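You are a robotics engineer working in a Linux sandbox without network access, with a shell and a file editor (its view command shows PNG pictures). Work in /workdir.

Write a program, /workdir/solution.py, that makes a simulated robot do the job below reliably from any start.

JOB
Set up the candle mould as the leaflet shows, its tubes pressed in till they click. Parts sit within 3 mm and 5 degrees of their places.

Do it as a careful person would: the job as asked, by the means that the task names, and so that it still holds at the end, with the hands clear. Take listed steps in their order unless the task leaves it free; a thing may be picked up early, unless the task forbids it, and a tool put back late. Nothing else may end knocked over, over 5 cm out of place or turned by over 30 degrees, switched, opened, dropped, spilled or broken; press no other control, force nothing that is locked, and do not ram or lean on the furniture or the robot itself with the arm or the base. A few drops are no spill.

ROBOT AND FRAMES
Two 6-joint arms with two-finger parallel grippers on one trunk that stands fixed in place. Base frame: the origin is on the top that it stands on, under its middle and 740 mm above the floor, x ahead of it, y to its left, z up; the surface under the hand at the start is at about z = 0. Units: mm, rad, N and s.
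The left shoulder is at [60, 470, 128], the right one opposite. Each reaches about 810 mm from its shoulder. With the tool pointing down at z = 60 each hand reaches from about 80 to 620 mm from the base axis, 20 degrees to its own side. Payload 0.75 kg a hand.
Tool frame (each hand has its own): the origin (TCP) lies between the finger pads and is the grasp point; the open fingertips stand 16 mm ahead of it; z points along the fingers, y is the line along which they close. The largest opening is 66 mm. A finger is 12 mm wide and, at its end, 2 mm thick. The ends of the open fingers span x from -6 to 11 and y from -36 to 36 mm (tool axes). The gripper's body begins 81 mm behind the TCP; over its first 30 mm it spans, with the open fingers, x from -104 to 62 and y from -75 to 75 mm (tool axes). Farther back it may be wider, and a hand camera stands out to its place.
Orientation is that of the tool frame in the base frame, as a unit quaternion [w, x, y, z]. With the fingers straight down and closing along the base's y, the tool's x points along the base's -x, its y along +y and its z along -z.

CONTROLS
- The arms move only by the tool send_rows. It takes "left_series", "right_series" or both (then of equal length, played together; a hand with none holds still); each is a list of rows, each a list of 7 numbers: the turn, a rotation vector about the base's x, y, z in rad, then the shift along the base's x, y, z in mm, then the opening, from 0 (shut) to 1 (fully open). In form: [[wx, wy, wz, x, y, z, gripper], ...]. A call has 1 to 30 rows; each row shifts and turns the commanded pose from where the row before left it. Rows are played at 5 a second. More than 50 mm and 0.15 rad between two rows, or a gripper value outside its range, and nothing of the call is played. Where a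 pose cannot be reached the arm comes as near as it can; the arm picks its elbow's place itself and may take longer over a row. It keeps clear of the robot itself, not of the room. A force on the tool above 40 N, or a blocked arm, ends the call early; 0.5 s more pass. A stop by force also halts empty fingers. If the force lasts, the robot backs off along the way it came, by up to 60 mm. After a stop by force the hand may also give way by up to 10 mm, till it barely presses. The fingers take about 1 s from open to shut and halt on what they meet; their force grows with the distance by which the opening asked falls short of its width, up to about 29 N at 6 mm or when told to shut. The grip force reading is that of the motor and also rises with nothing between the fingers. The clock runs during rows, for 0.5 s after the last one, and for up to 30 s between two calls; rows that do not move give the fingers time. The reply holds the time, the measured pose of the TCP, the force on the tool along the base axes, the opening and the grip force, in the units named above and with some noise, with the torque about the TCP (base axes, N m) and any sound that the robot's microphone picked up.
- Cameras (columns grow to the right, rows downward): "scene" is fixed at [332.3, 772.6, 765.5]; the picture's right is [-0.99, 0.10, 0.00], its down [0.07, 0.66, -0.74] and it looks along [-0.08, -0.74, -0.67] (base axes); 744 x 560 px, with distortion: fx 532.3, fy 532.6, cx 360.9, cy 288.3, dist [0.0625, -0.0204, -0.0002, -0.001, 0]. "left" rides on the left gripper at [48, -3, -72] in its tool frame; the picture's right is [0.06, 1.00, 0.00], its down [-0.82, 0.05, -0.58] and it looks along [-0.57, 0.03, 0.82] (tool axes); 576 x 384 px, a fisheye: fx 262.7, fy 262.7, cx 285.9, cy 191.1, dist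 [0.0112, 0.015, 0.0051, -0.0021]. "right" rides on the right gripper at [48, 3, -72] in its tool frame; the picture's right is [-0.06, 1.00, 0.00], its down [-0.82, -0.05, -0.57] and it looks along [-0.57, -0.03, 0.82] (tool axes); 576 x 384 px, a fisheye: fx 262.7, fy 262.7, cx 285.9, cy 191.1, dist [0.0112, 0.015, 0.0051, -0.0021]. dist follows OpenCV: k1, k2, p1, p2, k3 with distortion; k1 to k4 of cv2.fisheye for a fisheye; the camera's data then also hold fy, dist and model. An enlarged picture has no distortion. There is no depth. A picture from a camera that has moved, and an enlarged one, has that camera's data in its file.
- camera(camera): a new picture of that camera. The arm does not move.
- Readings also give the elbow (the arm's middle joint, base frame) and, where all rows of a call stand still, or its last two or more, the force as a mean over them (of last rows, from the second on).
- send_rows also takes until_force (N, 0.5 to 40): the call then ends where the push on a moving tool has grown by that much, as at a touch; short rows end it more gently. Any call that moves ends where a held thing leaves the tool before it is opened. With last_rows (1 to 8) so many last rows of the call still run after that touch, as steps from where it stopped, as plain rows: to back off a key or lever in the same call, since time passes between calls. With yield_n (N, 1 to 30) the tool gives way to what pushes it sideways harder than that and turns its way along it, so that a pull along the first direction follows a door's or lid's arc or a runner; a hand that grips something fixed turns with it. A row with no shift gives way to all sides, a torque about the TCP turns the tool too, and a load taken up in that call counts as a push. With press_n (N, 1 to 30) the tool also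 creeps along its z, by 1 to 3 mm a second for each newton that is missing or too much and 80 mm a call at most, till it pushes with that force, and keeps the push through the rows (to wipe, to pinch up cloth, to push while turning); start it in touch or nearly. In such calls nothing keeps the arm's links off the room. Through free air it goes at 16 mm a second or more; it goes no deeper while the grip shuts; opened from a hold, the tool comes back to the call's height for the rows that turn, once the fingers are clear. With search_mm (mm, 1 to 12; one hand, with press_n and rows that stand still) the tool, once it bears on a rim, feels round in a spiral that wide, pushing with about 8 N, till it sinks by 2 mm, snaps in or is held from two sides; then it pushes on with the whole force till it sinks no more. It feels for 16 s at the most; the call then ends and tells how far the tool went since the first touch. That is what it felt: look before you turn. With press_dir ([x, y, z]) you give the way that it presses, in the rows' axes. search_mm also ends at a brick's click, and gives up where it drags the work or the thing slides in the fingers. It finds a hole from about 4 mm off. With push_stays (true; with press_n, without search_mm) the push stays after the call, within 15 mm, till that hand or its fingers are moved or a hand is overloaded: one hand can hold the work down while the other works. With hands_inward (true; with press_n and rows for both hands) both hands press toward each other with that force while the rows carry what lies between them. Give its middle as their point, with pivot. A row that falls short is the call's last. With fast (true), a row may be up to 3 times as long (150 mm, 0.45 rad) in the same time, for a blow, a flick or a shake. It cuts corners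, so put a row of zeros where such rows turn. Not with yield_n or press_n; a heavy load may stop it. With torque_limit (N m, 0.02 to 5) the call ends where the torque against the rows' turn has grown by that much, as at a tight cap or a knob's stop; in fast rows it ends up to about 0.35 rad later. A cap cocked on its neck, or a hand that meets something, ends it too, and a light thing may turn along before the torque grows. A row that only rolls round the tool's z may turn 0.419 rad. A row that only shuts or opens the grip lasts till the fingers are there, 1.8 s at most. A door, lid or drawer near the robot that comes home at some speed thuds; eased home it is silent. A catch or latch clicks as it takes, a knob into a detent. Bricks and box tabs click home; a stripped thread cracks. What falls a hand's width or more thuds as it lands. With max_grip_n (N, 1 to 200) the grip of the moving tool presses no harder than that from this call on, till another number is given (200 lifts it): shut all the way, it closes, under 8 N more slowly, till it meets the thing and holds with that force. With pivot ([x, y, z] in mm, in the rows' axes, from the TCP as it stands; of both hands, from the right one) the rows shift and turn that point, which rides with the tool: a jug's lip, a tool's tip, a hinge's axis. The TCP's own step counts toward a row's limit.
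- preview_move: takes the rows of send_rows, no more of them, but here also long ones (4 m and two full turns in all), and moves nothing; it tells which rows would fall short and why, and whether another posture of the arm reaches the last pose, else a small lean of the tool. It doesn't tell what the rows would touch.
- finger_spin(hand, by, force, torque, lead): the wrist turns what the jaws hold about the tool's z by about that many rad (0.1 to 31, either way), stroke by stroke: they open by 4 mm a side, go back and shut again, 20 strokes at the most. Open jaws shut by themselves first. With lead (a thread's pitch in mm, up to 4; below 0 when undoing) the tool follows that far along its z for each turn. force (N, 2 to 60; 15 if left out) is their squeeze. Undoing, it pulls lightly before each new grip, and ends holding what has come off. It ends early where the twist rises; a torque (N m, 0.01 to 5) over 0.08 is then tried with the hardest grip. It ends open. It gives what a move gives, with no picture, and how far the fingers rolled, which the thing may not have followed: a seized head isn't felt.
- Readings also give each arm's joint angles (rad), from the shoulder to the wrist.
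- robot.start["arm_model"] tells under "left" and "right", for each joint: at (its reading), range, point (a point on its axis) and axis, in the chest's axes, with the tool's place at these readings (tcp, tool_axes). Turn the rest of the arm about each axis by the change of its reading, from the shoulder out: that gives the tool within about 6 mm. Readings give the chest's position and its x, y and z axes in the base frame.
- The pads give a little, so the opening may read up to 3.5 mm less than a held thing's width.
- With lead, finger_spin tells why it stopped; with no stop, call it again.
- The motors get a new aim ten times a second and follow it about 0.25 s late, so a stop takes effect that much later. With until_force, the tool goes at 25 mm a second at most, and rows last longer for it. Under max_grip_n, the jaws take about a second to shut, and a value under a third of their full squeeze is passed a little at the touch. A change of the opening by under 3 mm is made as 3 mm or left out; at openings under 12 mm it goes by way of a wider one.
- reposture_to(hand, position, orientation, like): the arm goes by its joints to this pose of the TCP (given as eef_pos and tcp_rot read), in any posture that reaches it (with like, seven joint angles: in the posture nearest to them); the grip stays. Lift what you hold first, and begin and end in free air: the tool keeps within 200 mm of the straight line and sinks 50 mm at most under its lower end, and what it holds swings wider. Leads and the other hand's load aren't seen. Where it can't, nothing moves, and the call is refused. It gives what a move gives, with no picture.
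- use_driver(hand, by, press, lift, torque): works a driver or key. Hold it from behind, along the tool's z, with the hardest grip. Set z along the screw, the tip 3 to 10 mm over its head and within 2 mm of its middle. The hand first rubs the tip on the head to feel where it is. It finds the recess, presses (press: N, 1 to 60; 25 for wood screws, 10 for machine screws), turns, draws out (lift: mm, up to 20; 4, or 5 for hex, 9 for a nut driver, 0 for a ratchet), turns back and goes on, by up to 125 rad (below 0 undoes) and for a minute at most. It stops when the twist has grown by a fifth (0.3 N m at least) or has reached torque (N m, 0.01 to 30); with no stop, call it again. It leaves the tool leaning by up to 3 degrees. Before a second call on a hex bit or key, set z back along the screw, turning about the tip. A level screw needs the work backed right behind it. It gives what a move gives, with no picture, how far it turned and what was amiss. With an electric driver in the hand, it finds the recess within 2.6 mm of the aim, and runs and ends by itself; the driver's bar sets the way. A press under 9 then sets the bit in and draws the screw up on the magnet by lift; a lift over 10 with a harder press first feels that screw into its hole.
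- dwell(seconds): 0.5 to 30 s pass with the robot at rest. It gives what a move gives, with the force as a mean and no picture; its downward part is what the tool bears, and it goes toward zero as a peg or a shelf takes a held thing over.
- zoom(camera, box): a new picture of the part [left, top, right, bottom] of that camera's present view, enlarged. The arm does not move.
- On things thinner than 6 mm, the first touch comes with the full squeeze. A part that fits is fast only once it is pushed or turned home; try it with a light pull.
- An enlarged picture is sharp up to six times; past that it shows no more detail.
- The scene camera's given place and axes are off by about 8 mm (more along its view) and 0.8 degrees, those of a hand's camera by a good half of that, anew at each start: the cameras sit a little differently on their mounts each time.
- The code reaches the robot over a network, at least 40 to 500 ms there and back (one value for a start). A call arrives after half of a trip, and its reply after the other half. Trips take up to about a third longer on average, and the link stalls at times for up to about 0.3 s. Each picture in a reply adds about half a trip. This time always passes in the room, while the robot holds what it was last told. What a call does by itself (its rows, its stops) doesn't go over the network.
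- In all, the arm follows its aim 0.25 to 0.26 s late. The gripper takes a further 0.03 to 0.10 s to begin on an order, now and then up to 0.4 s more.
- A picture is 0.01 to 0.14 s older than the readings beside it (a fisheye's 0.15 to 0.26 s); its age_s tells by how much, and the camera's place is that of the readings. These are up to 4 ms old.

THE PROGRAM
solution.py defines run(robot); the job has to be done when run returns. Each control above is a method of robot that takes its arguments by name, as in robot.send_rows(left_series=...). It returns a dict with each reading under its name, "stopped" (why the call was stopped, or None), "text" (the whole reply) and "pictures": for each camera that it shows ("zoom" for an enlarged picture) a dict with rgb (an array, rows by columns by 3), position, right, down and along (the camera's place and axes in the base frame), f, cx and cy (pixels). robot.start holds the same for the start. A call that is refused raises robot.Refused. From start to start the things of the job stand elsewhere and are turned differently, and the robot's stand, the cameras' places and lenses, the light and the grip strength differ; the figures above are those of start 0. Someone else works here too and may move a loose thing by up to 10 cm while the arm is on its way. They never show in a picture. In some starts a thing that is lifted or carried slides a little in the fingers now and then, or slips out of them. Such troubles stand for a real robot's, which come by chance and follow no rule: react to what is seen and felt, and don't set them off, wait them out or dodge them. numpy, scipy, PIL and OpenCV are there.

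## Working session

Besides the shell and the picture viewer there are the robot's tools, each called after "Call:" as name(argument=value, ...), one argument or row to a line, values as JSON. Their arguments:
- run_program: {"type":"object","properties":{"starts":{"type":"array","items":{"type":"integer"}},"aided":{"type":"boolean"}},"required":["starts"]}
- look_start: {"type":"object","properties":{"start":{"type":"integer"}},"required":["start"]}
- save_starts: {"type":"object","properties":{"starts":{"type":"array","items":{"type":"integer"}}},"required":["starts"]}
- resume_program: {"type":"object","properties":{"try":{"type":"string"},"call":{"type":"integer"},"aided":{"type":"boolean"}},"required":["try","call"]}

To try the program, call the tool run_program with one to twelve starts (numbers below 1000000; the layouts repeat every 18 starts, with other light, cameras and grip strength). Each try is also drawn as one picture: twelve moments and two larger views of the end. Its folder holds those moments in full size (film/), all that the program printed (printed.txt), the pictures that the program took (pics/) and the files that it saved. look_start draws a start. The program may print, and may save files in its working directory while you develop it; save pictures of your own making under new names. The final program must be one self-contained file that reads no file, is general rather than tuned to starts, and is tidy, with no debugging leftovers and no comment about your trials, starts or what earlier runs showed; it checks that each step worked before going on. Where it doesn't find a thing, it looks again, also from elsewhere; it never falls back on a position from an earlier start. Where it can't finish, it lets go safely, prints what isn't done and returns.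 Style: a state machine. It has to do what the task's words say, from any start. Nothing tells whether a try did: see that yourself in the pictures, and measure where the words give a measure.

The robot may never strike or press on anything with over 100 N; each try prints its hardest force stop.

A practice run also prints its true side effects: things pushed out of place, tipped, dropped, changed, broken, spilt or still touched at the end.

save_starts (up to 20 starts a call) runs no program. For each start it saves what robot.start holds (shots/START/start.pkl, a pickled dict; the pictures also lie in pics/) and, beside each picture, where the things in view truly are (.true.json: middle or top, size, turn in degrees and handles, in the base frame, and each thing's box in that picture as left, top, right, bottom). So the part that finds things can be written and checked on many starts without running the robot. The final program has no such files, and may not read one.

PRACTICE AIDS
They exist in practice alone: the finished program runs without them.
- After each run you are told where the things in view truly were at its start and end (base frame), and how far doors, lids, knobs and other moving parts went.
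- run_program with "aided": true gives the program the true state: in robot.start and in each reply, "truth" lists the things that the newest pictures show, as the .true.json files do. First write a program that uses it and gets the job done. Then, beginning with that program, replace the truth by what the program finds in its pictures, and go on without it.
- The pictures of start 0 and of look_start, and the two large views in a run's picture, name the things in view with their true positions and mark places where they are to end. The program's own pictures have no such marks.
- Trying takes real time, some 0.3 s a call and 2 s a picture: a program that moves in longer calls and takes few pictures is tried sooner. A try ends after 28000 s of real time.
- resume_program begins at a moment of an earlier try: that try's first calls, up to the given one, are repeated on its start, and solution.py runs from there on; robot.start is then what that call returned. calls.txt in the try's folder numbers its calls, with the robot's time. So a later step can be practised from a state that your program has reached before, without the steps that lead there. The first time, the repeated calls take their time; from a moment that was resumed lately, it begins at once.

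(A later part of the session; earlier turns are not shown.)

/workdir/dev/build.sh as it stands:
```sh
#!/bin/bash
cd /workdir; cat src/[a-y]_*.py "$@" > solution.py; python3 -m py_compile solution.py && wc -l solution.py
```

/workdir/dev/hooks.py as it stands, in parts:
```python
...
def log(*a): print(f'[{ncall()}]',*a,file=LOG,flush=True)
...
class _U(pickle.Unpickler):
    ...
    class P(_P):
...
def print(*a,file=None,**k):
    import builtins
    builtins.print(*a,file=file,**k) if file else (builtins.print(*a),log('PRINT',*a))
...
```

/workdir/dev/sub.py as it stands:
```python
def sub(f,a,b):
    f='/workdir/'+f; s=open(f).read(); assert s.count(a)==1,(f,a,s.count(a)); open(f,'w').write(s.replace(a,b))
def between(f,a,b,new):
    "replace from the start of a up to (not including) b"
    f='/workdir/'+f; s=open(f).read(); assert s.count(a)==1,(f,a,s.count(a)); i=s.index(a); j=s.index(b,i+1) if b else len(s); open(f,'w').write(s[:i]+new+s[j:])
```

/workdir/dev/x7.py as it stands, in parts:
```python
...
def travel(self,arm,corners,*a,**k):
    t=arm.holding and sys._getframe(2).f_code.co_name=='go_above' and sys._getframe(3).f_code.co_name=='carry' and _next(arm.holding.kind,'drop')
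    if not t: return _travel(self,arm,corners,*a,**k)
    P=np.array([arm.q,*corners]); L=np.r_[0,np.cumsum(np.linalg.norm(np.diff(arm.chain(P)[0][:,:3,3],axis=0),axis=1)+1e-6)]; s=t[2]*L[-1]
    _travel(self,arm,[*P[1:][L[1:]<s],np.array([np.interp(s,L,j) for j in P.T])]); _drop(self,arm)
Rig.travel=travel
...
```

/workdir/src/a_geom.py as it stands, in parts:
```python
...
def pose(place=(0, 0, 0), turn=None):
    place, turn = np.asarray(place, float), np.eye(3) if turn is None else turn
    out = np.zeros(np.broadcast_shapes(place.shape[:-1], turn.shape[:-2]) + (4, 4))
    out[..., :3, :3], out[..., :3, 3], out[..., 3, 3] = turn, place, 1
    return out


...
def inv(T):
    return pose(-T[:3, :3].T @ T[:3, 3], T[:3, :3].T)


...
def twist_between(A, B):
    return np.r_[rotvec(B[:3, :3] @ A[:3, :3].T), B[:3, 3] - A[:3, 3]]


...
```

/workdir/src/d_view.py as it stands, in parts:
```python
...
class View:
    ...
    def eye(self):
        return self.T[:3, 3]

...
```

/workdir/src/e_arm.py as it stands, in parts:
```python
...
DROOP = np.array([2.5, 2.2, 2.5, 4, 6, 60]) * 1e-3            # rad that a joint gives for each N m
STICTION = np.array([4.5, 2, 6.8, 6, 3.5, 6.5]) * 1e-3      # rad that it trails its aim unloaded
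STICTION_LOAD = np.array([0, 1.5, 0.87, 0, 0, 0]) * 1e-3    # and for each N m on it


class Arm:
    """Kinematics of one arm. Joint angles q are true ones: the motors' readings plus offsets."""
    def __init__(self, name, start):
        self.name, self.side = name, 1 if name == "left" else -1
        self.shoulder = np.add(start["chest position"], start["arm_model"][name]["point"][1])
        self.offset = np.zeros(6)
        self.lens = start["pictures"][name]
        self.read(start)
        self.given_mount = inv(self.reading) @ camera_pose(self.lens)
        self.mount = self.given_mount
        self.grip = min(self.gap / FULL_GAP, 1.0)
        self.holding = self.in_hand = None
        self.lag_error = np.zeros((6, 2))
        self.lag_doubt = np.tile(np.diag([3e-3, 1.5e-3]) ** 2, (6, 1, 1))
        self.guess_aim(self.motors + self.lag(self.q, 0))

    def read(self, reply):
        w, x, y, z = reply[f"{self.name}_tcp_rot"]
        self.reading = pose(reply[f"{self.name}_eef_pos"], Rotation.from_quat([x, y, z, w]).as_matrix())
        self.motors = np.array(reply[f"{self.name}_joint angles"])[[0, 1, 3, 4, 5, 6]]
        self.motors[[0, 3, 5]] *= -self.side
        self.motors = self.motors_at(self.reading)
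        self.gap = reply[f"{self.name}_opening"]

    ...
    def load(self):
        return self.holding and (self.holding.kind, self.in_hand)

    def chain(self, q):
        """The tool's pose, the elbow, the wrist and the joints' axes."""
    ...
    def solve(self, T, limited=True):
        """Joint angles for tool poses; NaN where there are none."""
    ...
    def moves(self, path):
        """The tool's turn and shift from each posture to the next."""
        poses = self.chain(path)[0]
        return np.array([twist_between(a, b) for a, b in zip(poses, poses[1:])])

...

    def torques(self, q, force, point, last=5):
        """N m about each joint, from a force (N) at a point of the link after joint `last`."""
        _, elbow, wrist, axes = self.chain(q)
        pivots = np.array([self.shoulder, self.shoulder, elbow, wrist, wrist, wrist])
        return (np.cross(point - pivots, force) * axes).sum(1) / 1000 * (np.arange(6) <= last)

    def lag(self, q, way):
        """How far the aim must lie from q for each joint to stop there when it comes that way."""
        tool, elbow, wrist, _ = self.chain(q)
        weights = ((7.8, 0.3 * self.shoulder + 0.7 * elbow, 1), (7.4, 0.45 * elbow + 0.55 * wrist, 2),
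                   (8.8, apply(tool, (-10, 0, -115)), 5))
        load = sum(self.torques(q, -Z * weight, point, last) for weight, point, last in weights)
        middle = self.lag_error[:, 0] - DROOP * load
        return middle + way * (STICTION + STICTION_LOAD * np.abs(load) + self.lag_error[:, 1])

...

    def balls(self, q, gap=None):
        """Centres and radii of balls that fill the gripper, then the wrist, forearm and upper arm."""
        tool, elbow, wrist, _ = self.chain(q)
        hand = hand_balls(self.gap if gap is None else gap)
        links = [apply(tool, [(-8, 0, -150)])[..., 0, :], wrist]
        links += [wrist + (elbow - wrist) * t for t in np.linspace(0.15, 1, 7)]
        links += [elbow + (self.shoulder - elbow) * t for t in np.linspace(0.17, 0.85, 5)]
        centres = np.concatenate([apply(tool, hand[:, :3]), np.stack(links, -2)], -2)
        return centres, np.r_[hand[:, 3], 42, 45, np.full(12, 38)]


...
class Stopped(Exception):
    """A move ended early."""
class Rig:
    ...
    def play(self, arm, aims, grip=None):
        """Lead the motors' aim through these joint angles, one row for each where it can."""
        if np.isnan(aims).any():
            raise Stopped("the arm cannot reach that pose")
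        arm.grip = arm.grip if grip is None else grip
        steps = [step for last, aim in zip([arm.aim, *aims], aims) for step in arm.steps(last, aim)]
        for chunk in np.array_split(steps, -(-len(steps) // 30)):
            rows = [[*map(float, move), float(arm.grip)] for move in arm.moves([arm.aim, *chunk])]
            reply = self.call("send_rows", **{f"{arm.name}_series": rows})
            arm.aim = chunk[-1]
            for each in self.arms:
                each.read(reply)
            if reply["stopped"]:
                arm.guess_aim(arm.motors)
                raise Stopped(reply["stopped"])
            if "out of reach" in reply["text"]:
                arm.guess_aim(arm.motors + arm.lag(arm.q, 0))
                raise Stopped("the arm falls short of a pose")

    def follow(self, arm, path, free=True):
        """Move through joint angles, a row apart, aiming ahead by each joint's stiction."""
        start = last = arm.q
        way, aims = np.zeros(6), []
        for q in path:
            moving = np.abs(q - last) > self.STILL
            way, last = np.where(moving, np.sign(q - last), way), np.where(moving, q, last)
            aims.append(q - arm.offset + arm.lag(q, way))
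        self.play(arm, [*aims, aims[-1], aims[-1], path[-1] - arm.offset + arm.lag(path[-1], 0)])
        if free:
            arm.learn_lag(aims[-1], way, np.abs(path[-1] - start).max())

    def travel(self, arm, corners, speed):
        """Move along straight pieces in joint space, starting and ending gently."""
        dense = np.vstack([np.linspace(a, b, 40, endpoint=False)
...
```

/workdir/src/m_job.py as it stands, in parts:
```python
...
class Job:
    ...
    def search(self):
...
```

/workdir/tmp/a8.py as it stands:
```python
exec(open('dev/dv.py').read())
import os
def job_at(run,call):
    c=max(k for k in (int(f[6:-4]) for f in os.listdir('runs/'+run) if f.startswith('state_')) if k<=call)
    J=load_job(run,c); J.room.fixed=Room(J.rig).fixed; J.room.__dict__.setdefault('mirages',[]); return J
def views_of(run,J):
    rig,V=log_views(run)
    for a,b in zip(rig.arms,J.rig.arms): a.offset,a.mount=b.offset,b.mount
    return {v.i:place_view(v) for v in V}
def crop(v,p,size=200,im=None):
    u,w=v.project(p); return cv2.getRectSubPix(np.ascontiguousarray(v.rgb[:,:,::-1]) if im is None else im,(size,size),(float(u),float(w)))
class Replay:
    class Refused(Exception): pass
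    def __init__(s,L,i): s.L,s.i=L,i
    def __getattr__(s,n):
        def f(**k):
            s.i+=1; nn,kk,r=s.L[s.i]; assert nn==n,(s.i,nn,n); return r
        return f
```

```bash
cd /workdir; cp -r src bak/src_028; cat > tmp/e1.py <<'E'
import sys; sys.path.insert(0,'dev'); from sub import *
f='src/e_arm.py'
sub(f,'''        self.lag_error = np.zeros((6, 2))
        self.lag_doubt = np.tile(np.diag([3e-3, 1.5e-3]) ** 2, (6, 1, 1))
        self.guess_aim(self.motors + self.lag(self.q, 0))
''','''        self.lag_error = np.zeros((2, 6))   # of each joint's droop, and of its stiction
        self.doubt = np.diag(np.repeat([0, DROOP_DOUBT, 1.5e-3], 6) ** 2)
        self.guess_aim(2e-3, 0.7)
''')
between(f,'    def torques(self','    def lag(self','''    def jacobian(self, q, point):
        """For each joint a column: how it turns the tool and shifts a point of it."""
        _, elbow, wrist, axes = self.chain(q)
        pivots = np.array([self.shoulder, self.shoulder, elbow, wrist, wrist, wrist])
        return np.c_[axes, np.cross(axes, point - pivots)].T

    def torques(self, q, force, point, last=5):
        """N m about each joint, from a force (N) at a point of the link after joint `last`."""
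        return force @ self.jacobian(q, point)[3:] / 1000 * (np.arange(6) <= last)

''')
between(f,'        middle = self.lag_error[:, 0]','    def balls(self','''        middle = self.lag_error[0] - DROOP * load
        return middle + way * (STICTION + STICTION_LOAD * np.abs(load) + self.lag_error[1])

    def learn_lag(self, aim, way, travel):
        """A Kalman filter: from where a free move ended, correct the supposed aim and the joints' lag.

        Rows only ever shift and turn the robot's aim, so its error is one of the tool's pose, not of the joints.
        """
        keep = np.repeat([1, np.exp(-travel / 2), 1], 6)
        drift = np.repeat([3e-4, 0.1, 6e-4, 2e-4], (3, 3, 6, 6))
        doubt = self.doubt * np.outer(keep, keep) + np.diag(drift ** 2 + DROOP_DOUBT ** 2 * (1 - keep ** 2))
        self.lag_error *= keep[6:].reshape(2, 6)
        due = self.chain(self.motors + self.lag(self.q, way))[0]
        to_joints = np.linalg.pinv(self.jacobian(self.motors, self.reading[:3, 3]))
        miss = to_joints @ twist_between(due, self.chain(aim)[0])
        to_joints[:, :3] = to_joints[:, :3] @ due[:3, :3]
        seen = np.hstack([-to_joints, np.eye(6), np.diag(way)])
        weight = np.linalg.inv(seen @ doubt @ seen.T + np.diag(np.where(way, 1.5e-3, STICTION) ** 2))
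        gain = doubt @ seen.T @ weight / max(1, miss @ weight @ miss / 20) ** 0.5
        step, self.doubt = gain @ miss, doubt - gain @ seen @ doubt
        self.aim = self.aim + to_joints @ step[:6]
        self.lag_error += step[6:].reshape(2, 6)

    def guess_aim(self, turn_doubt, shift_doubt):
        """The robot has set its own aim, and the arm has sunk a little below it."""
        self.aim = self.motors + self.lag(self.q, 0)
        self.doubt[:6], self.doubt[:, :6] = 0, 0
        self.doubt[:6, :6] = np.diag(np.repeat([turn_doubt, shift_doubt], 3) ** 2)

''')
sub(f,'''STICTION_LOAD = np.array([0, 1.5, 0.87, 0, 0, 0]) * 1e-3    # and for each N m on it
''','''STICTION_LOAD = np.array([0, 1.5, 0.87, 0, 0, 0]) * 1e-3    # and for each N m on it
DROOP_DOUBT = 3.5e-3    # rad by which a joint's droop may differ from what is reckoned
''')
between(f,'            if reply["stopped"]:','    def follow','''            if reply["stopped"] or "out of reach" in reply["text"]:
                arm.guess_aim(0.015, 8)
                raise Stopped(reply["stopped"] or "the arm falls short of a pose")

''')
sub('dev/x7.py',"for j in P.T])]); _drop","for j in P.T])],*a,**k); _drop")
E
python tmp/e1.py; grep -n "lag_error\|unsure\|guess_aim\|lag_doubt" src/*; cat dev/sub.py
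cat > tmp/b8.py <<'E'
exec(open('tmp/a8.py').read())
np.set_printoptions(precision=1,suppress=True,linewidth=200)
D=pickle.load(open('tmp/lag2.pkl','rb')); out=[]
for run,name,sh,ev in D:
    a=Arm(name,pickle.load(open(f'runs/{run}/log.pkl','rb'))[0][2]); c=np.eye(3),np.zeros(3); mx=0
    def cor(T): return pose(T[:3,3]+c[1],T[:3,:3]@c[0])
    for e in ev:
        if 'stop' in e:
            a.reading=e['reading']; a.motors=a.solve(a.reading,False); a.guess_aim(.015,8); A=a.chain(a.aim)[0]; c=a.reading[:3,:3].T@A[:3,:3],A[:3,3]-a.reading[:3,3]; continue
        if not e['free']: continue
        a.motors=e['motors']; a.reading=a.chain(a.motors)[0]; aim=a.solve(cor(e['aim']),False); a.aim=a.solve(cor(e['last']),False)
        if np.isnan(aim).any() or np.isnan(a.aim).any(): print('nan',run); continue
        miss=(aim-a.motors-a.lag(a.q,e['way']))*np.abs(e['way']); out.append((e['travel'],np.linalg.norm((e['J']@miss)[3:])))
        a.learn_lag(aim,e['way'],e['travel']); A=a.chain(a.aim)[0]; c=e['last'][:3,:3].T@A[:3,:3],A[:3,3]-e['last'][:3,3]; mx=max(mx,np.abs(a.lag_error[0]).max())
    if mx>.015: print(run,name,mx,a.lag_error*1e3)
o=np.array(out)
for lo,hi in ((0,.03),(.03,.15),(.15,9)):
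    e=o[(o[:,0]>=lo)&(o[:,0]<hi),1]; print(f'n{len(e)} mean {np.minimum(e,8).mean():.3f} med {np.median(e):.2f} p90 {np.percentile(e,90):.2f} p99 {np.percentile(e,99):.1f}')
E
python tmp/b8.py
```

```text
src/e_arm.py:29:        self.lag_error = np.zeros((2, 6))   # of each joint's droop, and of its stiction
src/e_arm.py:31:        self.guess_aim(2e-3, 0.7)
src/e_arm.py:118:        middle = self.lag_error[0] - DROOP * load
src/e_arm.py:119:        return middle + way * (STICTION + STICTION_LOAD * np.abs(load) + self.lag_error[1])
src/e_arm.py:129:        self.lag_error *= keep[6:].reshape(2, 6)
src/e_arm.py:139:        self.lag_error += step[6:].reshape(2, 6)
src/e_arm.py:141:    def guess_aim(self, turn_doubt, shift_doubt):
src/e_arm.py:202:                arm.guess_aim(0.015, 8)
def sub(f,a,b):
    f='/workdir/'+f; s=open(f).read(); assert s.count(a)==1,(f,a,s.count(a)); open(f,'w').write(s.replace(a,b))
def between(f,a,b,new):
    "replace from the start of a up to (not including) b"
    f='/workdir/'+f; s=open(f).read(); assert s.count(a)==1,(f,a,s.count(a)); i=s.index(a); j=s.index(b,i+1) if b else len(s); open(f,'w').write(s[:i]+new+s[j:])
028_start100 left 0.021830818027816796 [[ 4.2  1.7  3.5 -2.2  1.3  3.2]
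 [ 0.4  0.5 -3.1  1.   3.6  2.1]]
n2635 mean 1.385 med 1.22 p90 2.33 p99 4.4
n1382 mean 1.687 med 1.54 p90 2.86 p99 4.6
n2420 mean 2.018 med 1.83 p90 3.40 p99 5.8
```

```bash
cd /workdir; cat > tmp/b9.py <<'E'
import re,glob,numpy as np
o=[]
for f in sorted(glob.glob('runs/02[3-8]*/out.txt')):
    st=''
    for l in open(f):
        if '>>' in l: st=l.split()[2]
        m=re.search(r'settle ([\d.]+) -> \[(.*?)\] \[(.*?)\] (\d)',l)
        if m:
            e=np.array(m[2].split(),float); o.append((np.linalg.norm(e),f[5:-8],st,l.strip()))
o.sort(); print(len(o),np.percentile([x[0] for x in o],[50,90,99]).round(1))
for x in o[-16:]: print(x[1:])
E
python tmp/b9.py
```

```text
1317 [0.9 1.9 4.1]
('023_start37', 'take', '[287]    settle 4.9 -> [-0.3 -1.4  3.7] [-0.1  0.1 -0. ] 4')
('023_start47', 'take', '[98]    settle 3.5 -> [-2.1  2.5 -2.5] [0.4 0.4 0. ] 4')
('028_start99', 'take', '[103]    settle 2.6 -> [-0.4 -2.8 -3. ] [-0.6 -0.1  0.1] 2')
('028_start98', 'set_in', '[136]    settle 2.3 -> [-0.1 -2.4  3.7] [-0.5 -0.1  0.1] 3')
('023_start42', 'set_in', '[186]    settle 2.4 -> [-2.1 -2.2 -3.2] [-0.8  0.4  0. ] 3')
('027_start95', 'set_in', '[237]    settle 3.0 -> [ 0.5 -0.4  4.7] [-0.6 -0.4 -0.1] 3')
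('026_start84', 'take', '[138]    settle 6.0 -> [3.1 4.  2.9] [-0.3 -0.3  0.8] 2')
('023_start37', 'set_in', '[354]    settle 1.8 -> [-2.4 -2.6 -4.7] [-0.6  0.4  0. ] 3')
('024_start76', 'take', '[316]    settle 1.3 -> [1.6 2.  5.7] [ 0.8 -0.1 -0. ] 2')
('025_start82', 'take', '[132]    settle 8.9 -> [-0.4  1.7  8.3] [ 0.3 -0.2 -0.4] 4')
('028_start100', 'set_in', '[207]    settle 13.3 -> [ -3.1   6.4 -19.3] [ 1.1  0.2 -0.4] 3')
('028_start100', 'set_in', '[212]    settle 19.9 -> [  2.2  11.9 -19.3] [ 2.4 -0.8 -0.3] 3')
('028_start100', 'take', '[277]    settle 23.3 -> [21.5 -7.4 14.4] [-1.7 -8.  -1.4] 2')
('028_start100', 'take', '[274]    settle 17.7 -> [22.  -9.1 15.9] [-3.1 -7.6 -2.1] 4')
('025_start82', 'take', '[135]    settle 28.4 -> [-4.9 11.2 32.6] [ 1.4 -0.3  0. ] 2')
('025_start82', 'take', '[154]    settle 51.3 -> [ 3.2 87.  73.7] [15.3 -3.2 -3.6] 4')
```

```bash
cd /workdir; cat > tmp/e1.py <<'E'
import sys; sys.path.insert(0,'dev'); from sub import *
f='src/e_arm.py'
sub(f,'''            arm.learn_lag(aims[-1], way, np.abs(path[-1] - start).max())
''','''            arm.learn_lag(aims[-1], way, np.abs(path[-1] - start).max())
        if np.linalg.norm(arm.moves([arm.q, path[-1]])[0, 3:]) > 15:
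            raise Stopped("the arm does not get to its pose")
''')
E
python tmp/e1.py; dev/build.sh dev/hooks.py dev/x7.py; rm -rf runs/015_* runs/023_start{36,42}; df -h . | tail -1
```

```text
2452 solution.py
/dev/vda        252G  5.2G   76G   7% /
```

Call:
run_program(
  starts=[96,97,98,99,100,101],
)

```text
start 96: the program ran to its end; ended at 931 s after 381 calls; force stops 0; side effects: none; picture: runs/029_start96/film.png
truly, at the start (base frame, mm): pouring pan middle [152.0, -255.0, 13.0], turned -11.0 degrees; wick bar middle [334.0, -180.0, 9.0], turned 130.0 degrees; wick pin middle [424.0, 238.0, 79.0], turned -81.0 degrees; wick pin middle [434.0, 179.0, 79.0], turned -81.0 degrees; wick pin middle [443.0, 120.0, 79.0], turned -81.0 degrees; mould tube middle [246.0, 104.0, 60.0], turned 52.0 degrees; mould tube middle [214.0, 35.0, 14.0], turned -35.0 degrees; mould tube middle [214.0, -71.0, 14.0], turned -3.0 degrees; pin block middle [432.0, 180.0, 25.0], turned -81.0 degrees; tube block middle [280.0, 320.0, 11.0], turned -90.0 degrees; leaflet middle [669.0, 22.0, 133.0], turned -85.0 degrees
truly, at the end (base frame, mm): pouring pan middle [310.0, 50.0, 147.0], turned 91.0 degrees; wick bar middle [310.0, 49.0, 158.0], turned 91.0 degrees; wick pin middle [371.0, 112.0, 5.0], turned 176.0 degrees; wick pin middle [309.0, 108.0, 111.0], turned -36.0 degrees; wick pin middle [365.0, 3.0, 16.0], turned 143.0 degrees; mould tube middle [310.0, 50.0, 80.0], turned -14.0 degrees; mould tube middle [310.0, 110.0, 80.0], turned 65.0 degrees; mould tube middle [310.0, -10.0, 80.0], turned 172.0 degrees; tube block middle [280.0, 320.0, 11.0], turned -90.0 degrees; pin block middle [433.0, 180.0, 25.0], turned -80.0 degrees
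take: stopped in row 7 (right hand): the held thing left the tool; the commanded pose is now the measured one
carry: test: let go
carry: test: let go
choose: the pin is not where it was
choose: the pin is not where it was
choose: the pin is not where it was
choose: the pin is not where it was

start 97: the program ran to its end; ended at 770 s after 393 calls; force stops 0; side effects: none; picture: runs/029_start97/film.png
truly, at the start (base frame, mm): pouring pan middle [183.0, -248.0, 13.0], turned -74.0 degrees; wick bar middle [156.0, 9.0, 9.0], turned -23.0 degrees; wick pin middle [509.0, 315.0, 79.0], turned -113.0 degrees; wick pin middle [485.0, 260.0, 79.0], turned -113.0 degrees; wick pin middle [462.0, 205.0, 79.0], turned -113.0 degrees; mould tube middle [369.0, 496.0, 14.0], turned 141.0 degrees; mould tube middle [300.0, 187.0, 14.0], turned 94.0 degrees; mould tube middle [129.0, 315.0, 14.0], turned -52.0 degrees; tube block middle [280.0, 320.0, 11.0], turned -90.0 degrees; pin block middle [484.0, 261.0, 25.0], turned -113.0 degrees
truly, at the end (base frame, mm): pouring pan middle [311.0, 50.0, 147.0], turned 90.0 degrees; wick bar middle [311.0, 50.0, 158.0], turned 90.0 degrees; wick pin middle [311.0, 49.0, 111.0], turned 157.0 degrees; wick pin middle [311.0, 110.0, 111.0], turned -106.0 degrees; wick pin middle [312.0, -11.0, 111.0], turned 0.0 degrees; mould tube middle [310.0, 50.0, 80.0], turned -25.0 degrees; mould tube middle [310.0, -10.0, 80.0], turned -61.0 degrees; mould tube middle [310.0, 110.0, 80.0], turned -3.0 degrees; tube block middle [280.0, 320.0, 11.0], turned -90.0 degrees; pin block middle [485.0, 261.0, 25.0], turned -113.0 degrees
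carry: test: let go
carry: test: let go
The candle mould is set up.

start 98: the program ran to its end; ended at 858 s after 439 calls; force stops 0; side effects: none; picture: runs/029_start98/film.png
truly, at the start (base frame, mm): pouring pan middle [332.0, -291.0, 13.0], turned 103.0 degrees; wick bar middle [122.0, -112.0, 9.0], turned -113.0 degrees; wick pin middle [359.0, 254.0, 79.0], turned -91.0 degrees; wick pin middle [358.0, 194.0, 79.0], turned -91.0 degrees; wick pin middle [358.0, 134.0, 79.0], turned -91.0 degrees; mould tube middle [181.0, 41.0, 14.0], turned -122.0 degrees; mould tube middle [468.0, 39.0, 14.0], turned -91.0 degrees; mould tube middle [481.0, 272.0, 14.0], turned -129.0 degrees; pin block middle [357.0, 195.0, 25.0], turned -91.0 degrees; tube block middle [280.0, 220.0, 11.0], turned -90.0 degrees; leaflet middle [677.0, 26.0, 133.0], turned -92.0 degrees
truly, at the end (base frame, mm): pouring pan middle [310.0, -51.0, 147.0], turned 90.0 degrees; wick bar middle [310.0, -52.0, 158.0], turned 90.0 degrees; wick pin middle [311.0, 8.0, 111.0], turned -62.0 degrees; wick pin middle [310.0, -112.0, 111.0], turned -16.0 degrees; wick pin middle [310.0, -52.0, 111.0], turned -45.0 degrees; mould tube middle [310.0, 10.0, 80.0], turned 59.0 degrees; mould tube middle [310.0, -110.0, 80.0], turned -29.0 degrees; mould tube middle [310.0, -50.0, 80.0], turned 73.0 degrees; tube block middle [280.0, 220.0, 11.0], turned -90.0 degrees; pin block middle [357.0, 195.0, 25.0], turned -91.0 degrees
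carry: test: let go
carry: test: let go
The candle mould is set up.

start 99: the program ran to its end; ended at 860 s after 363 calls; force stops 0; side effects: none; picture: runs/029_start99/film.png
truly, at the start (base frame, mm): pouring pan middle [165.0, -116.0, 13.0], turned 78.0 degrees; wick bar middle [303.0, -361.0, 9.0], turned 17.0 degrees; wick pin middle [522.0, 175.0, 79.0], turned -118.0 degrees; wick pin middle [494.0, 122.0, 79.0], turned -118.0 degrees; wick pin middle [465.0, 69.0, 79.0], turned -118.0 degrees; mould tube middle [160.0, 140.0, 14.0], turned 169.0 degrees; mould tube middle [231.0, 47.0, 14.0], turned -50.0 degrees; mould tube middle [369.0, 174.0, 14.0], turned 163.0 degrees; tube block middle [280.0, 220.0, 11.0], turned -90.0 degrees; pin block middle [493.0, 123.0, 25.0], turned -118.0 degrees; leaflet middle [711.0, -124.0, 133.0], turned -91.0 degrees
truly, at the end (base frame, mm): pouring pan middle [310.0, -51.0, 147.0], turned -90.0 degrees; wick bar middle [310.0, -52.0, 158.0], turned -90.0 degrees; wick pin middle [310.0, -51.0, 111.0], turned -103.0 degrees; wick pin middle [489.0, 33.0, 44.0], turned 60.0 degrees; wick pin middle [417.0, -48.0, 5.0], turned -129.0 degrees; mould tube middle [310.0, 10.0, 80.0], turned 2.0 degrees; mould tube middle [310.0, -110.0, 80.0], turned -162.0 degrees; mould tube middle [310.0, -50.0, 80.0], turned -34.0 degrees
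take: stopped in row 7 (right hand): the held thing left the tool; the commanded pose is now the measured one
carry: test: let go
carry: test: let go
choose: the pin is not where it was
choose: the pin is not where it was
choose: the pin is not where it was

start 100: the program ran to its end; ended at 1226 s after 538 calls; force stops 0; side effects: none; picture: runs/029_start100/film.png
truly, at the start (base frame, mm): pouring pan middle [47.0, -281.0, 13.0], turned -1.0 degrees; wick bar middle [343.0, -187.0, 9.0], turned 110.0 degrees; wick pin middle [296.0, 208.0, 79.0], turned -79.0 degrees; wick pin middle [308.0, 149.0, 79.0], turned -79.0 degrees; wick pin middle [320.0, 90.0, 79.0], turned -79.0 degrees; mould tube middle [66.0, 152.0, 14.0], turned 167.0 degrees; mould tube middle [180.0, 339.0, 14.0], turned -118.0 degrees; mould tube middle [311.0, -21.0, 14.0], turned -157.0 degrees; pin block middle [306.0, 149.0, 25.0], turned -79.0 degrees; tube block middle [180.0, 220.0, 11.0], turned -90.0 degrees
truly, at the end (base frame, mm): pouring pan middle [211.0, -50.0, 147.0], turned 90.0 degrees; wick bar middle [210.0, -50.0, 158.0], turned -90.0 degrees; wick pin middle [210.0, -50.0, 111.0], turned 45.0 degrees; wick pin middle [210.0, -109.0, 111.0], turned -89.0 degrees; wick pin middle [211.0, 9.0, 111.0], turned 136.0 degrees; mould tube middle [210.0, 10.0, 80.0], turned 45.0 degrees; mould tube middle [210.0, -110.0, 80.0], turned 87.0 degrees; mould tube middle [210.0, -50.0, 80.0], turned 44.0 degrees; tube block middle [180.0, 220.0, 11.0], turned -90.0 degrees; pin block middle [306.0, 149.0, 25.0], turned -79.0 degrees
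take: the arm falls short of a pose
release: the arm falls short of a pose
carry: stopped in row 6 (right hand): the held thing left the tool; the commanded pose is now the measured one
carry: test: let go
carry: test: let go
take: the pin is not under the hand
The candle mould is set up.

start 101: the program ran to its end; ended at 971 s after 445 calls; force stops 0; side effects: none; picture: runs/029_start101/film.png
truly, at the start (base frame, mm): pouring pan middle [272.0, -362.0, 13.0], turned 150.0 degrees; wick bar middle [409.0, -190.0, 9.0], turned 62.0 degrees; wick pin middle [316.0, 352.0, 79.0], turned -79.0 degrees; wick pin middle [328.0, 293.0, 79.0], turned -79.0 degrees; wick pin middle [339.0, 235.0, 79.0], turned -79.0 degrees; mould tube middle [401.0, 8.0, 14.0], turned -105.0 degrees; mould tube middle [223.0, 121.0, 60.0], turned 147.0 degrees; mould tube middle [448.0, 142.0, 14.0], turned 154.0 degrees; pin block middle [326.0, 294.0, 25.0], turned -79.0 degrees; tube block middle [230.0, 270.0, 11.0], turned -90.0 degrees; leaflet middle [662.0, -68.0, 133.0], turned -90.0 degrees
truly, at the end (base frame, mm): pouring pan middle [260.0, 0.0, 147.0], turned -91.0 degrees; wick bar middle [260.0, -1.0, 158.0], turned 89.0 degrees; wick pin middle [260.0, -1.0, 111.0], turned -75.0 degrees; wick pin middle [281.0, -22.0, 29.0], turned -93.0 degrees; wick pin middle [261.0, 59.0, 111.0], turned -167.0 degrees; mould tube middle [260.0, -60.0, 80.0], turned -43.0 degrees; mould tube middle [260.0, 0.0, 80.0], turned 57.0 degrees; mould tube middle [260.0, 60.0, 80.0], turned 64.0 degrees
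take: the tube has been moved
take: stopped in row 7 (left hand): the held thing left the tool; the commanded pose is now the measured one
set_in: the arm does not get to its pose
take: the bar is not under the hand
carry: test: let go
carry: test: let go
choose: the pin is not where it was
choose: the pin is not where it was
choose: the pin is not where it was
choose: the pin is not where it was
choose: the pin is not where it was
```

```bash
cd /workdir; for s in 96 99 101; do echo == $s; grep -v "fit[0-9]\|settle\|push\|inspect\|lined\|lowered" runs/029_start$s/out.txt | tail -32 | cut -c1-260; done
```

```text
== 96
  File "solution.py", line 1247, in ring
    return cv2.filter2D(self.plane(colour, z), -1, mask / mask.sum())
                        ~~~~~~~~~~^^^^^^^^^^^
  File "solution.py", line 1206, in plane
    total, weights = total + weight * sample(colour_shares(view)[colour], pixels), weights + weight
                                             ~~~~~~~~~~~~~^^^^^^
  File "solution.py", line 1168, in colour_shares
    logs = logs - np.median(table[table[:, 0] <= np.percentile(table[:, 0], 60)], 0)
                                                 ~~~~~~~~~~~~~^^^^^^^^^^^^^^^^^
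    return _quantile_unchecked(
        a, q, axis, out, overwrite_input, method, keepdims, weights)
    return _ureduce(a,
                    func=_quantile_ureduce_func,
    ...<5 lines>...
                    overwrite_input=overwrite_input,
                    method=method)
    r = func(a, **kwargs)
    result = _quantile(arr,
                       quantiles=q,
    ...<2 lines>...
                       out=out,
                       weights=wgt)
    slices_having_nans = np.isnan(arr[-1, ...])
                                  ~~~^^^^^^^^^
IndexError: index -1 is out of bounds for axis 0 with size 0

[381] END real 640 cpu 153 MB 443
== 99
  File "solution.py", line 1247, in ring
    return cv2.filter2D(self.plane(colour, z), -1, mask / mask.sum())
                        ~~~~~~~~~~^^^^^^^^^^^
  File "solution.py", line 1206, in plane
    total, weights = total + weight * sample(colour_shares(view)[colour], pixels), weights + weight
                                             ~~~~~~~~~~~~~^^^^^^
  File "solution.py", line 1168, in colour_shares
    logs = logs - np.median(table[table[:, 0] <= np.percentile(table[:, 0], 60)], 0)
                                                 ~~~~~~~~~~~~~^^^^^^^^^^^^^^^^^
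    return _quantile_unchecked(
        a, q, axis, out, overwrite_input, method, keepdims, weights)
    return _ureduce(a,
                    func=_quantile_ureduce_func,
    ...<5 lines>...
                    overwrite_input=overwrite_input,
                    method=method)
    r = func(a, **kwargs)
    result = _quantile(arr,
                       quantiles=q,
    ...<2 lines>...
                       out=out,
                       weights=wgt)
    slices_having_nans = np.isnan(arr[-1, ...])
                                  ~~~^^^^^^^^^
IndexError: index -1 is out of bounds for axis 0 with size 0

[363] END real 567 cpu 113 MB 442
== 101
  File "solution.py", line 1247, in ring
    return cv2.filter2D(self.plane(colour, z), -1, mask / mask.sum())
                        ~~~~~~~~~~^^^^^^^^^^^
  File "solution.py", line 1206, in plane
    total, weights = total + weight * sample(colour_shares(view)[colour], pixels), weights + weight
                                             ~~~~~~~~~~~~~^^^^^^
  File "solution.py", line 1168, in colour_shares
    logs = logs - np.median(table[table[:, 0] <= np.percentile(table[:, 0], 60)], 0)
                                                 ~~~~~~~~~~~~~^^^^^^^^^^^^^^^^^
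    return _quantile_unchecked(
        a, q, axis, out, overwrite_input, method, keepdims, weights)
    return _ureduce(a,
                    func=_quantile_ureduce_func,
    ...<5 lines>...
                    overwrite_input=overwrite_input,
                    method=method)
    r = func(a, **kwargs)
    result = _quantile(arr,
                       quantiles=q,
    ...<2 lines>...
                       out=out,
                       weights=wgt)
    slices_having_nans = np.isnan(arr[-1, ...])
                                  ~~~^^^^^^^^^
IndexError: index -1 is out of bounds for axis 0 with size 0

[445] END real 682 cpu 154 MB 441
```

```bash
cd /workdir; grep -h -B8 "held thing left" runs/029_start{96,99,101,100}/out.txt runs/027_start94/out.txt runs/025_start80/out.txt | cut -c1-200; cat src/g_find.py
```

```text
[51]    fit4 examine tube 1.00 n40 m0.45 [ 0.   0.  -0.  -0.8 -0.6  0.4]
[53]    fit5 examine tube 0.50 n204 m0.25 [-0.  -0.  -1.9  0.6  4.7  1.4]
[53]    fit6 examine tube 0.75 n208 m0.41 [ 0.   0.  -1.9  4.5  3.5  1.4]
[53] >> take 147s c0 ('right', 'tube', array([210., -70.,  16.]), -60.0, np.float64(17.1), np.float64(45.9))
[59]    fit7 measure tube 0.94 n232 m0.65 [ 0.4 -0.  -0.2 -0.3 -0.3 -1.3]
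[61]    fit8 measure tube 0.95 n230 m0.66 [-0.   0.   0.   0.1 -0.2  0.2]
[63]    settle 1.9 -> [-0.  -0.2  0.2] [ 0.1 -0.  -0.2] 2
[64]    settle 0.7 -> [ 0.1 -0.  -0.7] [-0.1 -0.   0.2] 0
[66] PRINT take: stopped in row 7 (right hand): the held thing left the tool; the commanded pose is now the measured one
--
[144] >> choose 375s c3 
[148]    fit37 examine pan 0.91 n704 m0.62 [ 0.   0.  -0.4 -0.2 -0.5  2.8]
[148]    fit38 examine pan 0.75 n320 m0.49 [ 0.   0.  -0.5 -0.3 -0.9 -2.7]
[148] >> take 390s c3 ('right', 'pan', array([ 167., -116.,   12.]), 0.0, np.float64(7.8), np.float64(66.0))
[152]    fit39 measure pan 0.91 n571 m0.60 [-0.1 -0.1  0.1 -1.   0.1 -0.2]
[154]    fit40 measure pan 0.91 n550 m0.58 [ 0.1 -0.1  0.   0.2  0.1 -0.3]
[155]    settle 2.8 -> [-0.1 -0.7 -0.2] [-0.2  0.2  0.1] 1
[157]    settle 2.1 -> [-0.1 -0.8 -0.1] [-0.2 -0.1 -0.1] 1
[159] PRINT take: stopped in row 7 (right hand): the held thing left the tool; the commanded pose is now the measured one
--
[93] >> choose 230s c1 
[95]    fit19 examine tube 0.99 n119 m0.64 [ 0.   0.   0.   2.5 -1.5  2.3]
[95]    fit20 examine tube 1.00 n40 m0.44 [ 0.   0.   0.   2.6 -1.5  2.4]
[95] >> take 234s c1 ('left', 'tube', array([450., 142.,  16.]), 0.0, np.float64(10.0), np.float64(45.9))
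[100]    fit21 measure tube 0.97 n232 m0.65 [-0.4  0.2  0.2  1.5 -0.8 -1.2]
[102]    fit22 measure tube 0.95 n228 m0.64 [-0.   0.  -0.  -0.4 -0.3  0.2]
[102]    settle 1.5 -> [0.1 1.2 1. ] [ 0.1  0.1 -0.2] 0
[103]    settle 0.9 -> [-0.8 -0.4  0.1] [ 0.   0.1 -0.2] 0
[105] PRINT take: stopped in row 7 (left hand): the held thing left the tool; the commanded pose is now the measured one
--
[198]    fit61 examine pan 0.80 n321 m0.56 [ 0.   0.  -0.2  2.6  0.3 -4.2]
[198] >> take 484s c3 ('right', 'pan', array([  48., -280.,   10.]), 0.0, np.float64(8.2), np.float64(66.0))
[202]    fit62 measure pan 0.95 n551 m0.68 [-0.  -0.2 -0.  -0.4 -1.2 -0.3]
[204]    fit63 measure pan 0.94 n534 m0.66 [ 0.1  0.1 -0.   0.3 -0.   0.1]
[205]    settle 2.2 -> [-0.7  0.2 -0.8] [0.2 0.1 0.3] 1
[206]    settle 0.7 -> [-0.1 -0.1 -0.6] [-0.  -0.   0.1] 0
[208] >> carry 508s c3 
[209]    fit64 measure_held pan 0.95 n526 m0.69 [-0.1  0.1  0.3  0.3  0.1 -0.3]
[210] PRINT carry: stopped in row 6 (right hand): the held thing left the tool; the commanded pose is now the measured one
--
[154] >> choose 365s c2 
[154] >> take 365s c2 ('left', 'tube', array([256., 403.,  17.]), 0.0, np.float64(7.8), np.float64(45.9))
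[161]    fit31 measure tube 0.97 n233 m0.60 [ 0.4  0.2 -0.   0.5 -1.3 -1.1]
[163]    fit32 measure tube 0.93 n228 m0.59 [-0.  -0.  -0.   0.2 -0.1  0. ]
[163]    settle 1.2 -> [-0.4 -0.7  1. ] [ 0.  -0.3  0. ] 0
[164]    settle 0.8 -> [-0.5 -0.1 -0.6] [-0.   0.2  0.1] 0
[166] >> carry 389s c2 
[167]    fit33 measure_held tube 0.96 n224 m0.67 [ 0.1 -0.1  0.4 -0.6 -0.4  0.1]
[168] PRINT carry: stopped in row 5 (left hand): the held thing left the tool; the commanded pose is now the measured one
--
[200]    fit58 examine bar 0.97 n216 m0.57 [ -0.   -0.   -0.1  -1.6  -4.2 -11.1]
[200]    fit59 examine bar 0.97 n204 m0.56 [ -0.   -0.   -0.1  -1.5  -4.2 -10.9]
[200]    fit60 examine bar 0.94 n236 m0.72 [ 0.  -0.  -0.1  0.  -0.3  1.8]
[200] >> take 421s c3 ('right', 'bar', array([ 125., -113.,   12.]), 0.0, np.float64(9.0), np.float64(36.1))
[205]    fit61 measure bar 0.95 n220 m0.70 [ 0.1 -0.   0.1  0.2  0.1 -0.3]
[207]    fit62 measure bar 0.95 n212 m0.68 [ 0.2 -0.  -0.   0.3  0.5 -0.4]
[209]    settle 2.1 -> [-0.4  0.6  0.1] [-0.1  0.  -0. ] 2
[210]    settle 0.9 -> [ 0.2 -0.8  0.4] [ 0.  -0.1  0. ] 0
[212] PRINT take: stopped in row 9 (right hand): the held thing left the tool; the commanded pose is now the measured one


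# ------------------------------------------------------------------ finding things by their colours

# Logarithms of red / green, blue / green and green, less those of the table: middle and spread.
COLOURS = {"table": ((0, 0, -0.05), (0.045, 0.04, 0.45)),
           "grey": ((0.23, 0, -0.15), (0.075, 0.045, 0.6)),
           "brown": ((0.6, -0.37, -0.5), (0.11, 0.16, 0.3)),
           "pale": ((0.41, -0.28, 0.03), (0.055, 0.06, 0.25)),
           "blue": ((-0.08, 0.22, -0.65), (0.14, 0.08, 0.45)),
           "red": ((1.15, -0.11, -0.92), (0.22, 0.09, 0.4)),
           "black": ((0.2, 0, -1.8), (0.15, 0.1, 0.3))}
TABLE_TOP = np.array([(x, y, 0.0) for x in range(-40, 461, 10) for y in range(-520, 521, 10)])

# Things on the table as patches: colour, weight, height, middle (along, across) and size (along, across).
PATTERNS = {
    "base": (("brown", 1, 18, 0, 0, 204, 80),),
    "tube": (("grey", 1.6, 14, 0, 0, 118, 22), ("grey", -1.2, 14, 0, 0, 146, 50)),
    "pan": (("blue", 1.3, 14, 0, 0, 188, 52),),
    "bar": (("brown", 1.6, 14, 0, 0, 178, 14), ("brown", -1.2, 14, 0, 0, 202, 38)),
    "pin": (("red", 0.8, 7, 65, 0, 14, 11), ("grey", 0.7, 7, -12, 0, 120, 5),
            ("grey", -0.7, 7, -12, 0, 120, 23)),
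    "tube block": (("pale", 1.5, 18, 0, 0, 178, 48), ("pale", -0.8, 18, 0, 0, 210, 80)),
    "pin block": (("pale", 1.5, 48, 0, 0, 168, 48), ("pale", -0.8, 48, 0, 0, 200, 80)),
    "leaflet": (("grey", 0.25, 18, 0, -86, 410, 12), ("grey", 0.25, 100, 0, -39, 410, 12),
                ("grey", 0.25, 230, 0, 36, 410, 12), ("table", 0.25, 0, 0, -115, 420, 20))}
# Points of each thing that show its colour from all sides.
MARKS = {kind: (colour, np.array(list(itertools.product(*axes)), float)) for kind, colour, *axes in (
    ("tube", "grey", [0], [0], range(8, 113, 8)), ("pan", "blue", range(-84, 85, 14), (-21, 21), [6]),
    ("bar", "brown", (-82, -72, -45, -30, -15, 15, 30, 45, 72, 82), [0], [9]), ("pin", "red", [0], [0], (137, 141)),
    ("tube block", "pale", (-82, -30, 30, 82), (-16, 16), [20]), ("pin block", "pale", (-76, -30, 30, 76), (-16, 16), [46]),
    ("leaflet", "grey", range(-200, 201, 40), [-89], [13]))}


def pixel_rays(view):
    """The direction of every other pixel, in the base's axes."""
    v, u = np.mgrid[0:view.rgb.shape[0]:2, 0:view.rgb.shape[1]:2] + 0.5
    return (lens_rays(view.lens, np.c_[u.ravel(), v.ravel()]) @ view.T[:3, :3].T).reshape(u.shape + (3,))


def hidden_by(shape, T, eye, rays):
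    centre, radius = shape.bounds()
    centre = apply(T, centre) - eye
    near = rays @ centre > (np.sqrt(centre @ centre - radius ** 2) if centre @ centre > radius ** 2 else -np.inf)
    near[near] = shape.blocks(apply(inv(T), eye + 2000 * rays[near]), apply(inv(T), eye))
    return near


def free_pixels(view):
    """Every other pixel of a hand camera's view: 1 where the robot is not in the way."""
    if view.free is None:
        rays = pixel_rays(view)
        hidden = hidden_by(*view.fingers, view.eye, rays) | (rays @ view.T[:3, 2] < 0.45)
        for centre, radius in zip(*view.other_arm):
            centre = centre - view.eye
            hidden |= rays @ centre > np.sqrt(max(centre @ centre - radius ** 2, 0))
        view.free = 1 - cv2.dilate(hidden.astype(np.uint8), np.ones((5, 5), np.uint8))
    return view.free


def in_sight(view, points, free=None):
    ahead = (points - view.eye) @ view.T[:3, 2] > 10
    return ahead & (sample(free_pixels(view) if free is None else free, view.project(points) / 2 - 0.25) > 0)


def colour_logs(view):
    logs = np.log(cv2.GaussianBlur(view.rgb.astype(np.float32), (0, 0), 0.8) + 8)
    return logs @ np.array([[1, 0, 0], [-1, -1, 1], [0, 1, 0]], np.float32)


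def colour_shares(view):
    """For each colour, how likely it is at every pixel."""
    if view.colours is None:
        logs = colour_logs(view)
        table = sample(logs, view.project(TABLE_TOP[in_sight(view, TABLE_TOP)]))
        logs = logs - np.median(table[table[:, 0] <= np.percentile(table[:, 0], 60)], 0)
        odds = np.array([np.exp(-0.5 * (((logs - middle) / spread) ** 2).sum(2)) / np.prod(spread) ** 0.5
                         for middle, spread in COLOURS.values()], np.float32)
        view.colours = dict(zip(COLOURS, odds / (odds.sum(0) + 0.02)))
    return view.colours


class Chart:
    """The colours of some views, laid onto level planes over the table."""
    CELL = 3.5

    def __init__(self, views, middle=(270, 0), reach=630):
        self.views, self.planes = views, {}
        self.free = [free_pixels(view).copy() for view in views]
        self.rays = [pixel_rays(view) for view in views]
        steps = np.arange(-reach, reach + 1, self.CELL)
        self.cells = np.array(middle[:2]) + np.stack(np.meshgrid(steps, steps), -1)
        self.allowed = np.ones(self.cells.shape[:2], bool)
        self.sights = {}

    def leave_out(self, scenery):
        """Don't count the pixels that show these things."""
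        for view, free, rays in zip(self.views, self.free, self.rays):
            for shape, T in scenery:
                free[hidden_by(shape, T, view.eye, rays)] = 0
        if scenery:
            self.planes, self.sights = {}, {}

    def plane(self, colour, z):
        if z not in self.sights:
            points = np.dstack([self.cells, np.full(self.cells.shape[:2], z)])
            self.sights[z] = [(view.project(points).astype(np.float32),
                               (np.maximum(unit(view.eye - points)[..., 2], 0) ** 4).astype(np.float32))
                              for view in self.views]
        if (colour, z) not in self.planes:
            total, weights = 0, 1e-4
            for view, free, (pixels, steep) in zip(self.views, self.free, self.sights[z]):
                weight = steep * sample(free, pixels / 2 - 0.25)
                total, weights = total + weight * sample(colour_shares(view)[colour], pixels), weights + weight
            self.planes[colour, z] = total / weights
        return self.planes[colour, z]

    def table_outline(self):
        table = cv2.erode((self.plane("table", 0) > 0.6).astype(np.uint8), np.ones((7, 7), np.uint8))
        _, labels, stats, _ = cv2.connectedComponentsWithStats(table)
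        points = self.cells[(stats[labels, cv2.CC_STAT_AREA] > 1500) & (table > 0)]
        return ConvexHull(points).equations

    def peaks(self, score, count, least, apart):
        """The best cells of a score, as (score, row, column)."""
        score, found = np.float32(score * self.allowed), []
        while len(found) < count and score.max() > least:
            i, j = np.unravel_index(score.argmax(), score.shape)
            found.append((score[i, j], i, j))
            cv2.circle(score, (int(j), int(i)), int(apart / self.CELL), 0, -1)
        return found

    def matches(self, kind, count, least=0.45):
        """The likeliest places of a pattern, as (score, pose on the table)."""
        size = len(self.cells)
        side = int(1.42 * size) | 1
        best, yaws = np.zeros((size, size), np.float32), np.zeros((size, size))
        lopsided = any(patch[3] or patch[4] for patch in PATTERNS[kind])
        for degrees in range(0, 360 if lopsided else 180, 3 if kind in ("pin", "tube") else 6):
            level = cv2.getRotationMatrix2D(((size - 1) / 2, (size - 1) / 2), degrees, 1)
            level[:, 2] += (side - size) / 2
            score = 0
            for colour, weight, z, along, across, *patch in PATTERNS[kind]:
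                offset = np.array([[0, 0, along], [0, 0, across]]) / self.CELL
                turned = cv2.warpAffine(self.plane(colour, z), level - offset, (side, side))
                score = score + weight * cv2.blur(turned, tuple(int(p / self.CELL) | 1 for p in patch))
            score = cv2.warpAffine(score, level, (size, size), flags=cv2.INTER_LINEAR | cv2.WARP_INVERSE_MAP)
            best, yaws = np.maximum(best, score), np.where(score > best, degrees * DEG, yaws)
        return [(s, flat_pose(*self.cells[i, j], yaws[i, j])) for s, i, j in self.peaks(best, count, least, 24)]

    def ring(self, colour, z, inner, outer):
        """The share of a colour in a ring around each cell."""
        radii = np.hypot(*np.mgrid[-6:7, -6:7]) * self.CELL
        mask = np.float32((radii >= inner) & (radii < outer))
        return cv2.filter2D(self.plane(colour, z), -1, mask / mask.sum())

    def standing(self, kind, count):
        """The likeliest places of an upright pin, by its head, or tube, by its bore and flange."""
        if kind == "pin":
            heads = [1.2 * self.ring("red", z, 0, 5.5) - 0.8 * self.ring("red", z, 0, 17.6) for z in (141, 148)]
            found = self.peaks(np.min(heads, 0), count, 0.35, 30)
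        else:
            mouths = self.ring("black", TUBE_LENGTH, 0, 5.5) * self.ring("grey", FLANGE_TOP + 2, 10.5, 16)
            found = self.peaks(np.sqrt(np.abs(mouths)), count, 0.55, 30)
        return [(score, flat_pose(*self.cells[i, j], 0)) for score, i, j in found]


def agreement(views, thing, scenery=(), colour=None):
    """How much of the thing has its own colour, or another, in the views that show its place."""
    colour, points, shares = colour or MARKS[thing.kind][0], apply(thing.T, MARKS[thing.kind][1]), []
    for view in views:
        seen = in_sight(view, points) & (unit(view.eye - points)[:, 2] > 0.5)
        for shape, T in scenery:
            seen[seen] = ~shape.blocks(apply(inv(T), points[seen]), apply(inv(T), view.eye))
        if seen.mean() > 0.5:
            shares.append(sample(colour_shares(view)[colour], view.project(points[seen])).mean())
    return np.mean(shares) if shares else 0.0


def table_ways(T, middle, shift, turn, height=1.0):
    return np.vstack([slides(X * shift, Y * shift, Z * height), turns(T, middle, Z * turn * DEG)])


def guesses(chart, room, kind, count):
    """Poses that a thing of this kind may have, the likeliest first."""
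    for block in room.all("pin block") if kind == "pin" else ():
        yield from (shifted(T, Z * PIN_IN_BLOCK) for _, T in chart.standing(kind, count + 3)
                    if block.shape.distance(apply(inv(block.T), T[:3, 3])) < 3)
    found = [(score, T @ RESTS[kind][0]) for score, T in chart.matches(kind, 3 * count + 1)]
    if kind == "tube":
        found += chart.standing(kind, count + 2)
    yield from (T for _, T in sorted(found, key=lambda guess: -guess[0]))


def sharpened(views, thing, scenery):
    """The thing's pose by its edges in the view that shows it best."""
    points = apply(thing.T, thing.shape.points[::4])
    view = max(views, key=lambda v: in_sight(v, points).mean() ** 2 * unit(v.eye - thing.middle)[2]
               / np.linalg.norm(v.eye - thing.middle))
    ways = table_ways(thing.T, thing.middle, *((20, 3, 2) if thing.kind == "leaflet" else (3.5, 3, 1)))
    fit = fit_shape([(view, [view.fingers, *scenery])], thing.shape, thing.T, ways, 3)
    return fit.T if fit.good(0.65, 25) else thing.T


def find_things(chart, room, wanted):
    """Add to the room what the chart shows of the things wanted (kind: how many)."""
    if room.table is not None:
        chart.allowed = (chart.cells @ room.table[:, :2].T + room.table[:, 2]).max(-1) < -10
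    chart.leave_out(room.fixed + room.scenery())
    for kind, count in wanted.items():
        found = []
        for T in guesses(chart, room, kind, count) if count > 0 else ():
            thing = Thing(kind, T)
            if room.overlaps(thing) or room.is_mirage(thing):
                continue
            if agreement(chart.views, thing, room.scenery()) > 0.5:
                if kind != "tube":
                    thing.T = sharpened(chart.views, thing, room.scenery())
                found.append(thing)
                room.things.append(thing)
            if len(found) == count:
                break
        chart.leave_out([(thing.shape, thing.T) for thing in found])
```

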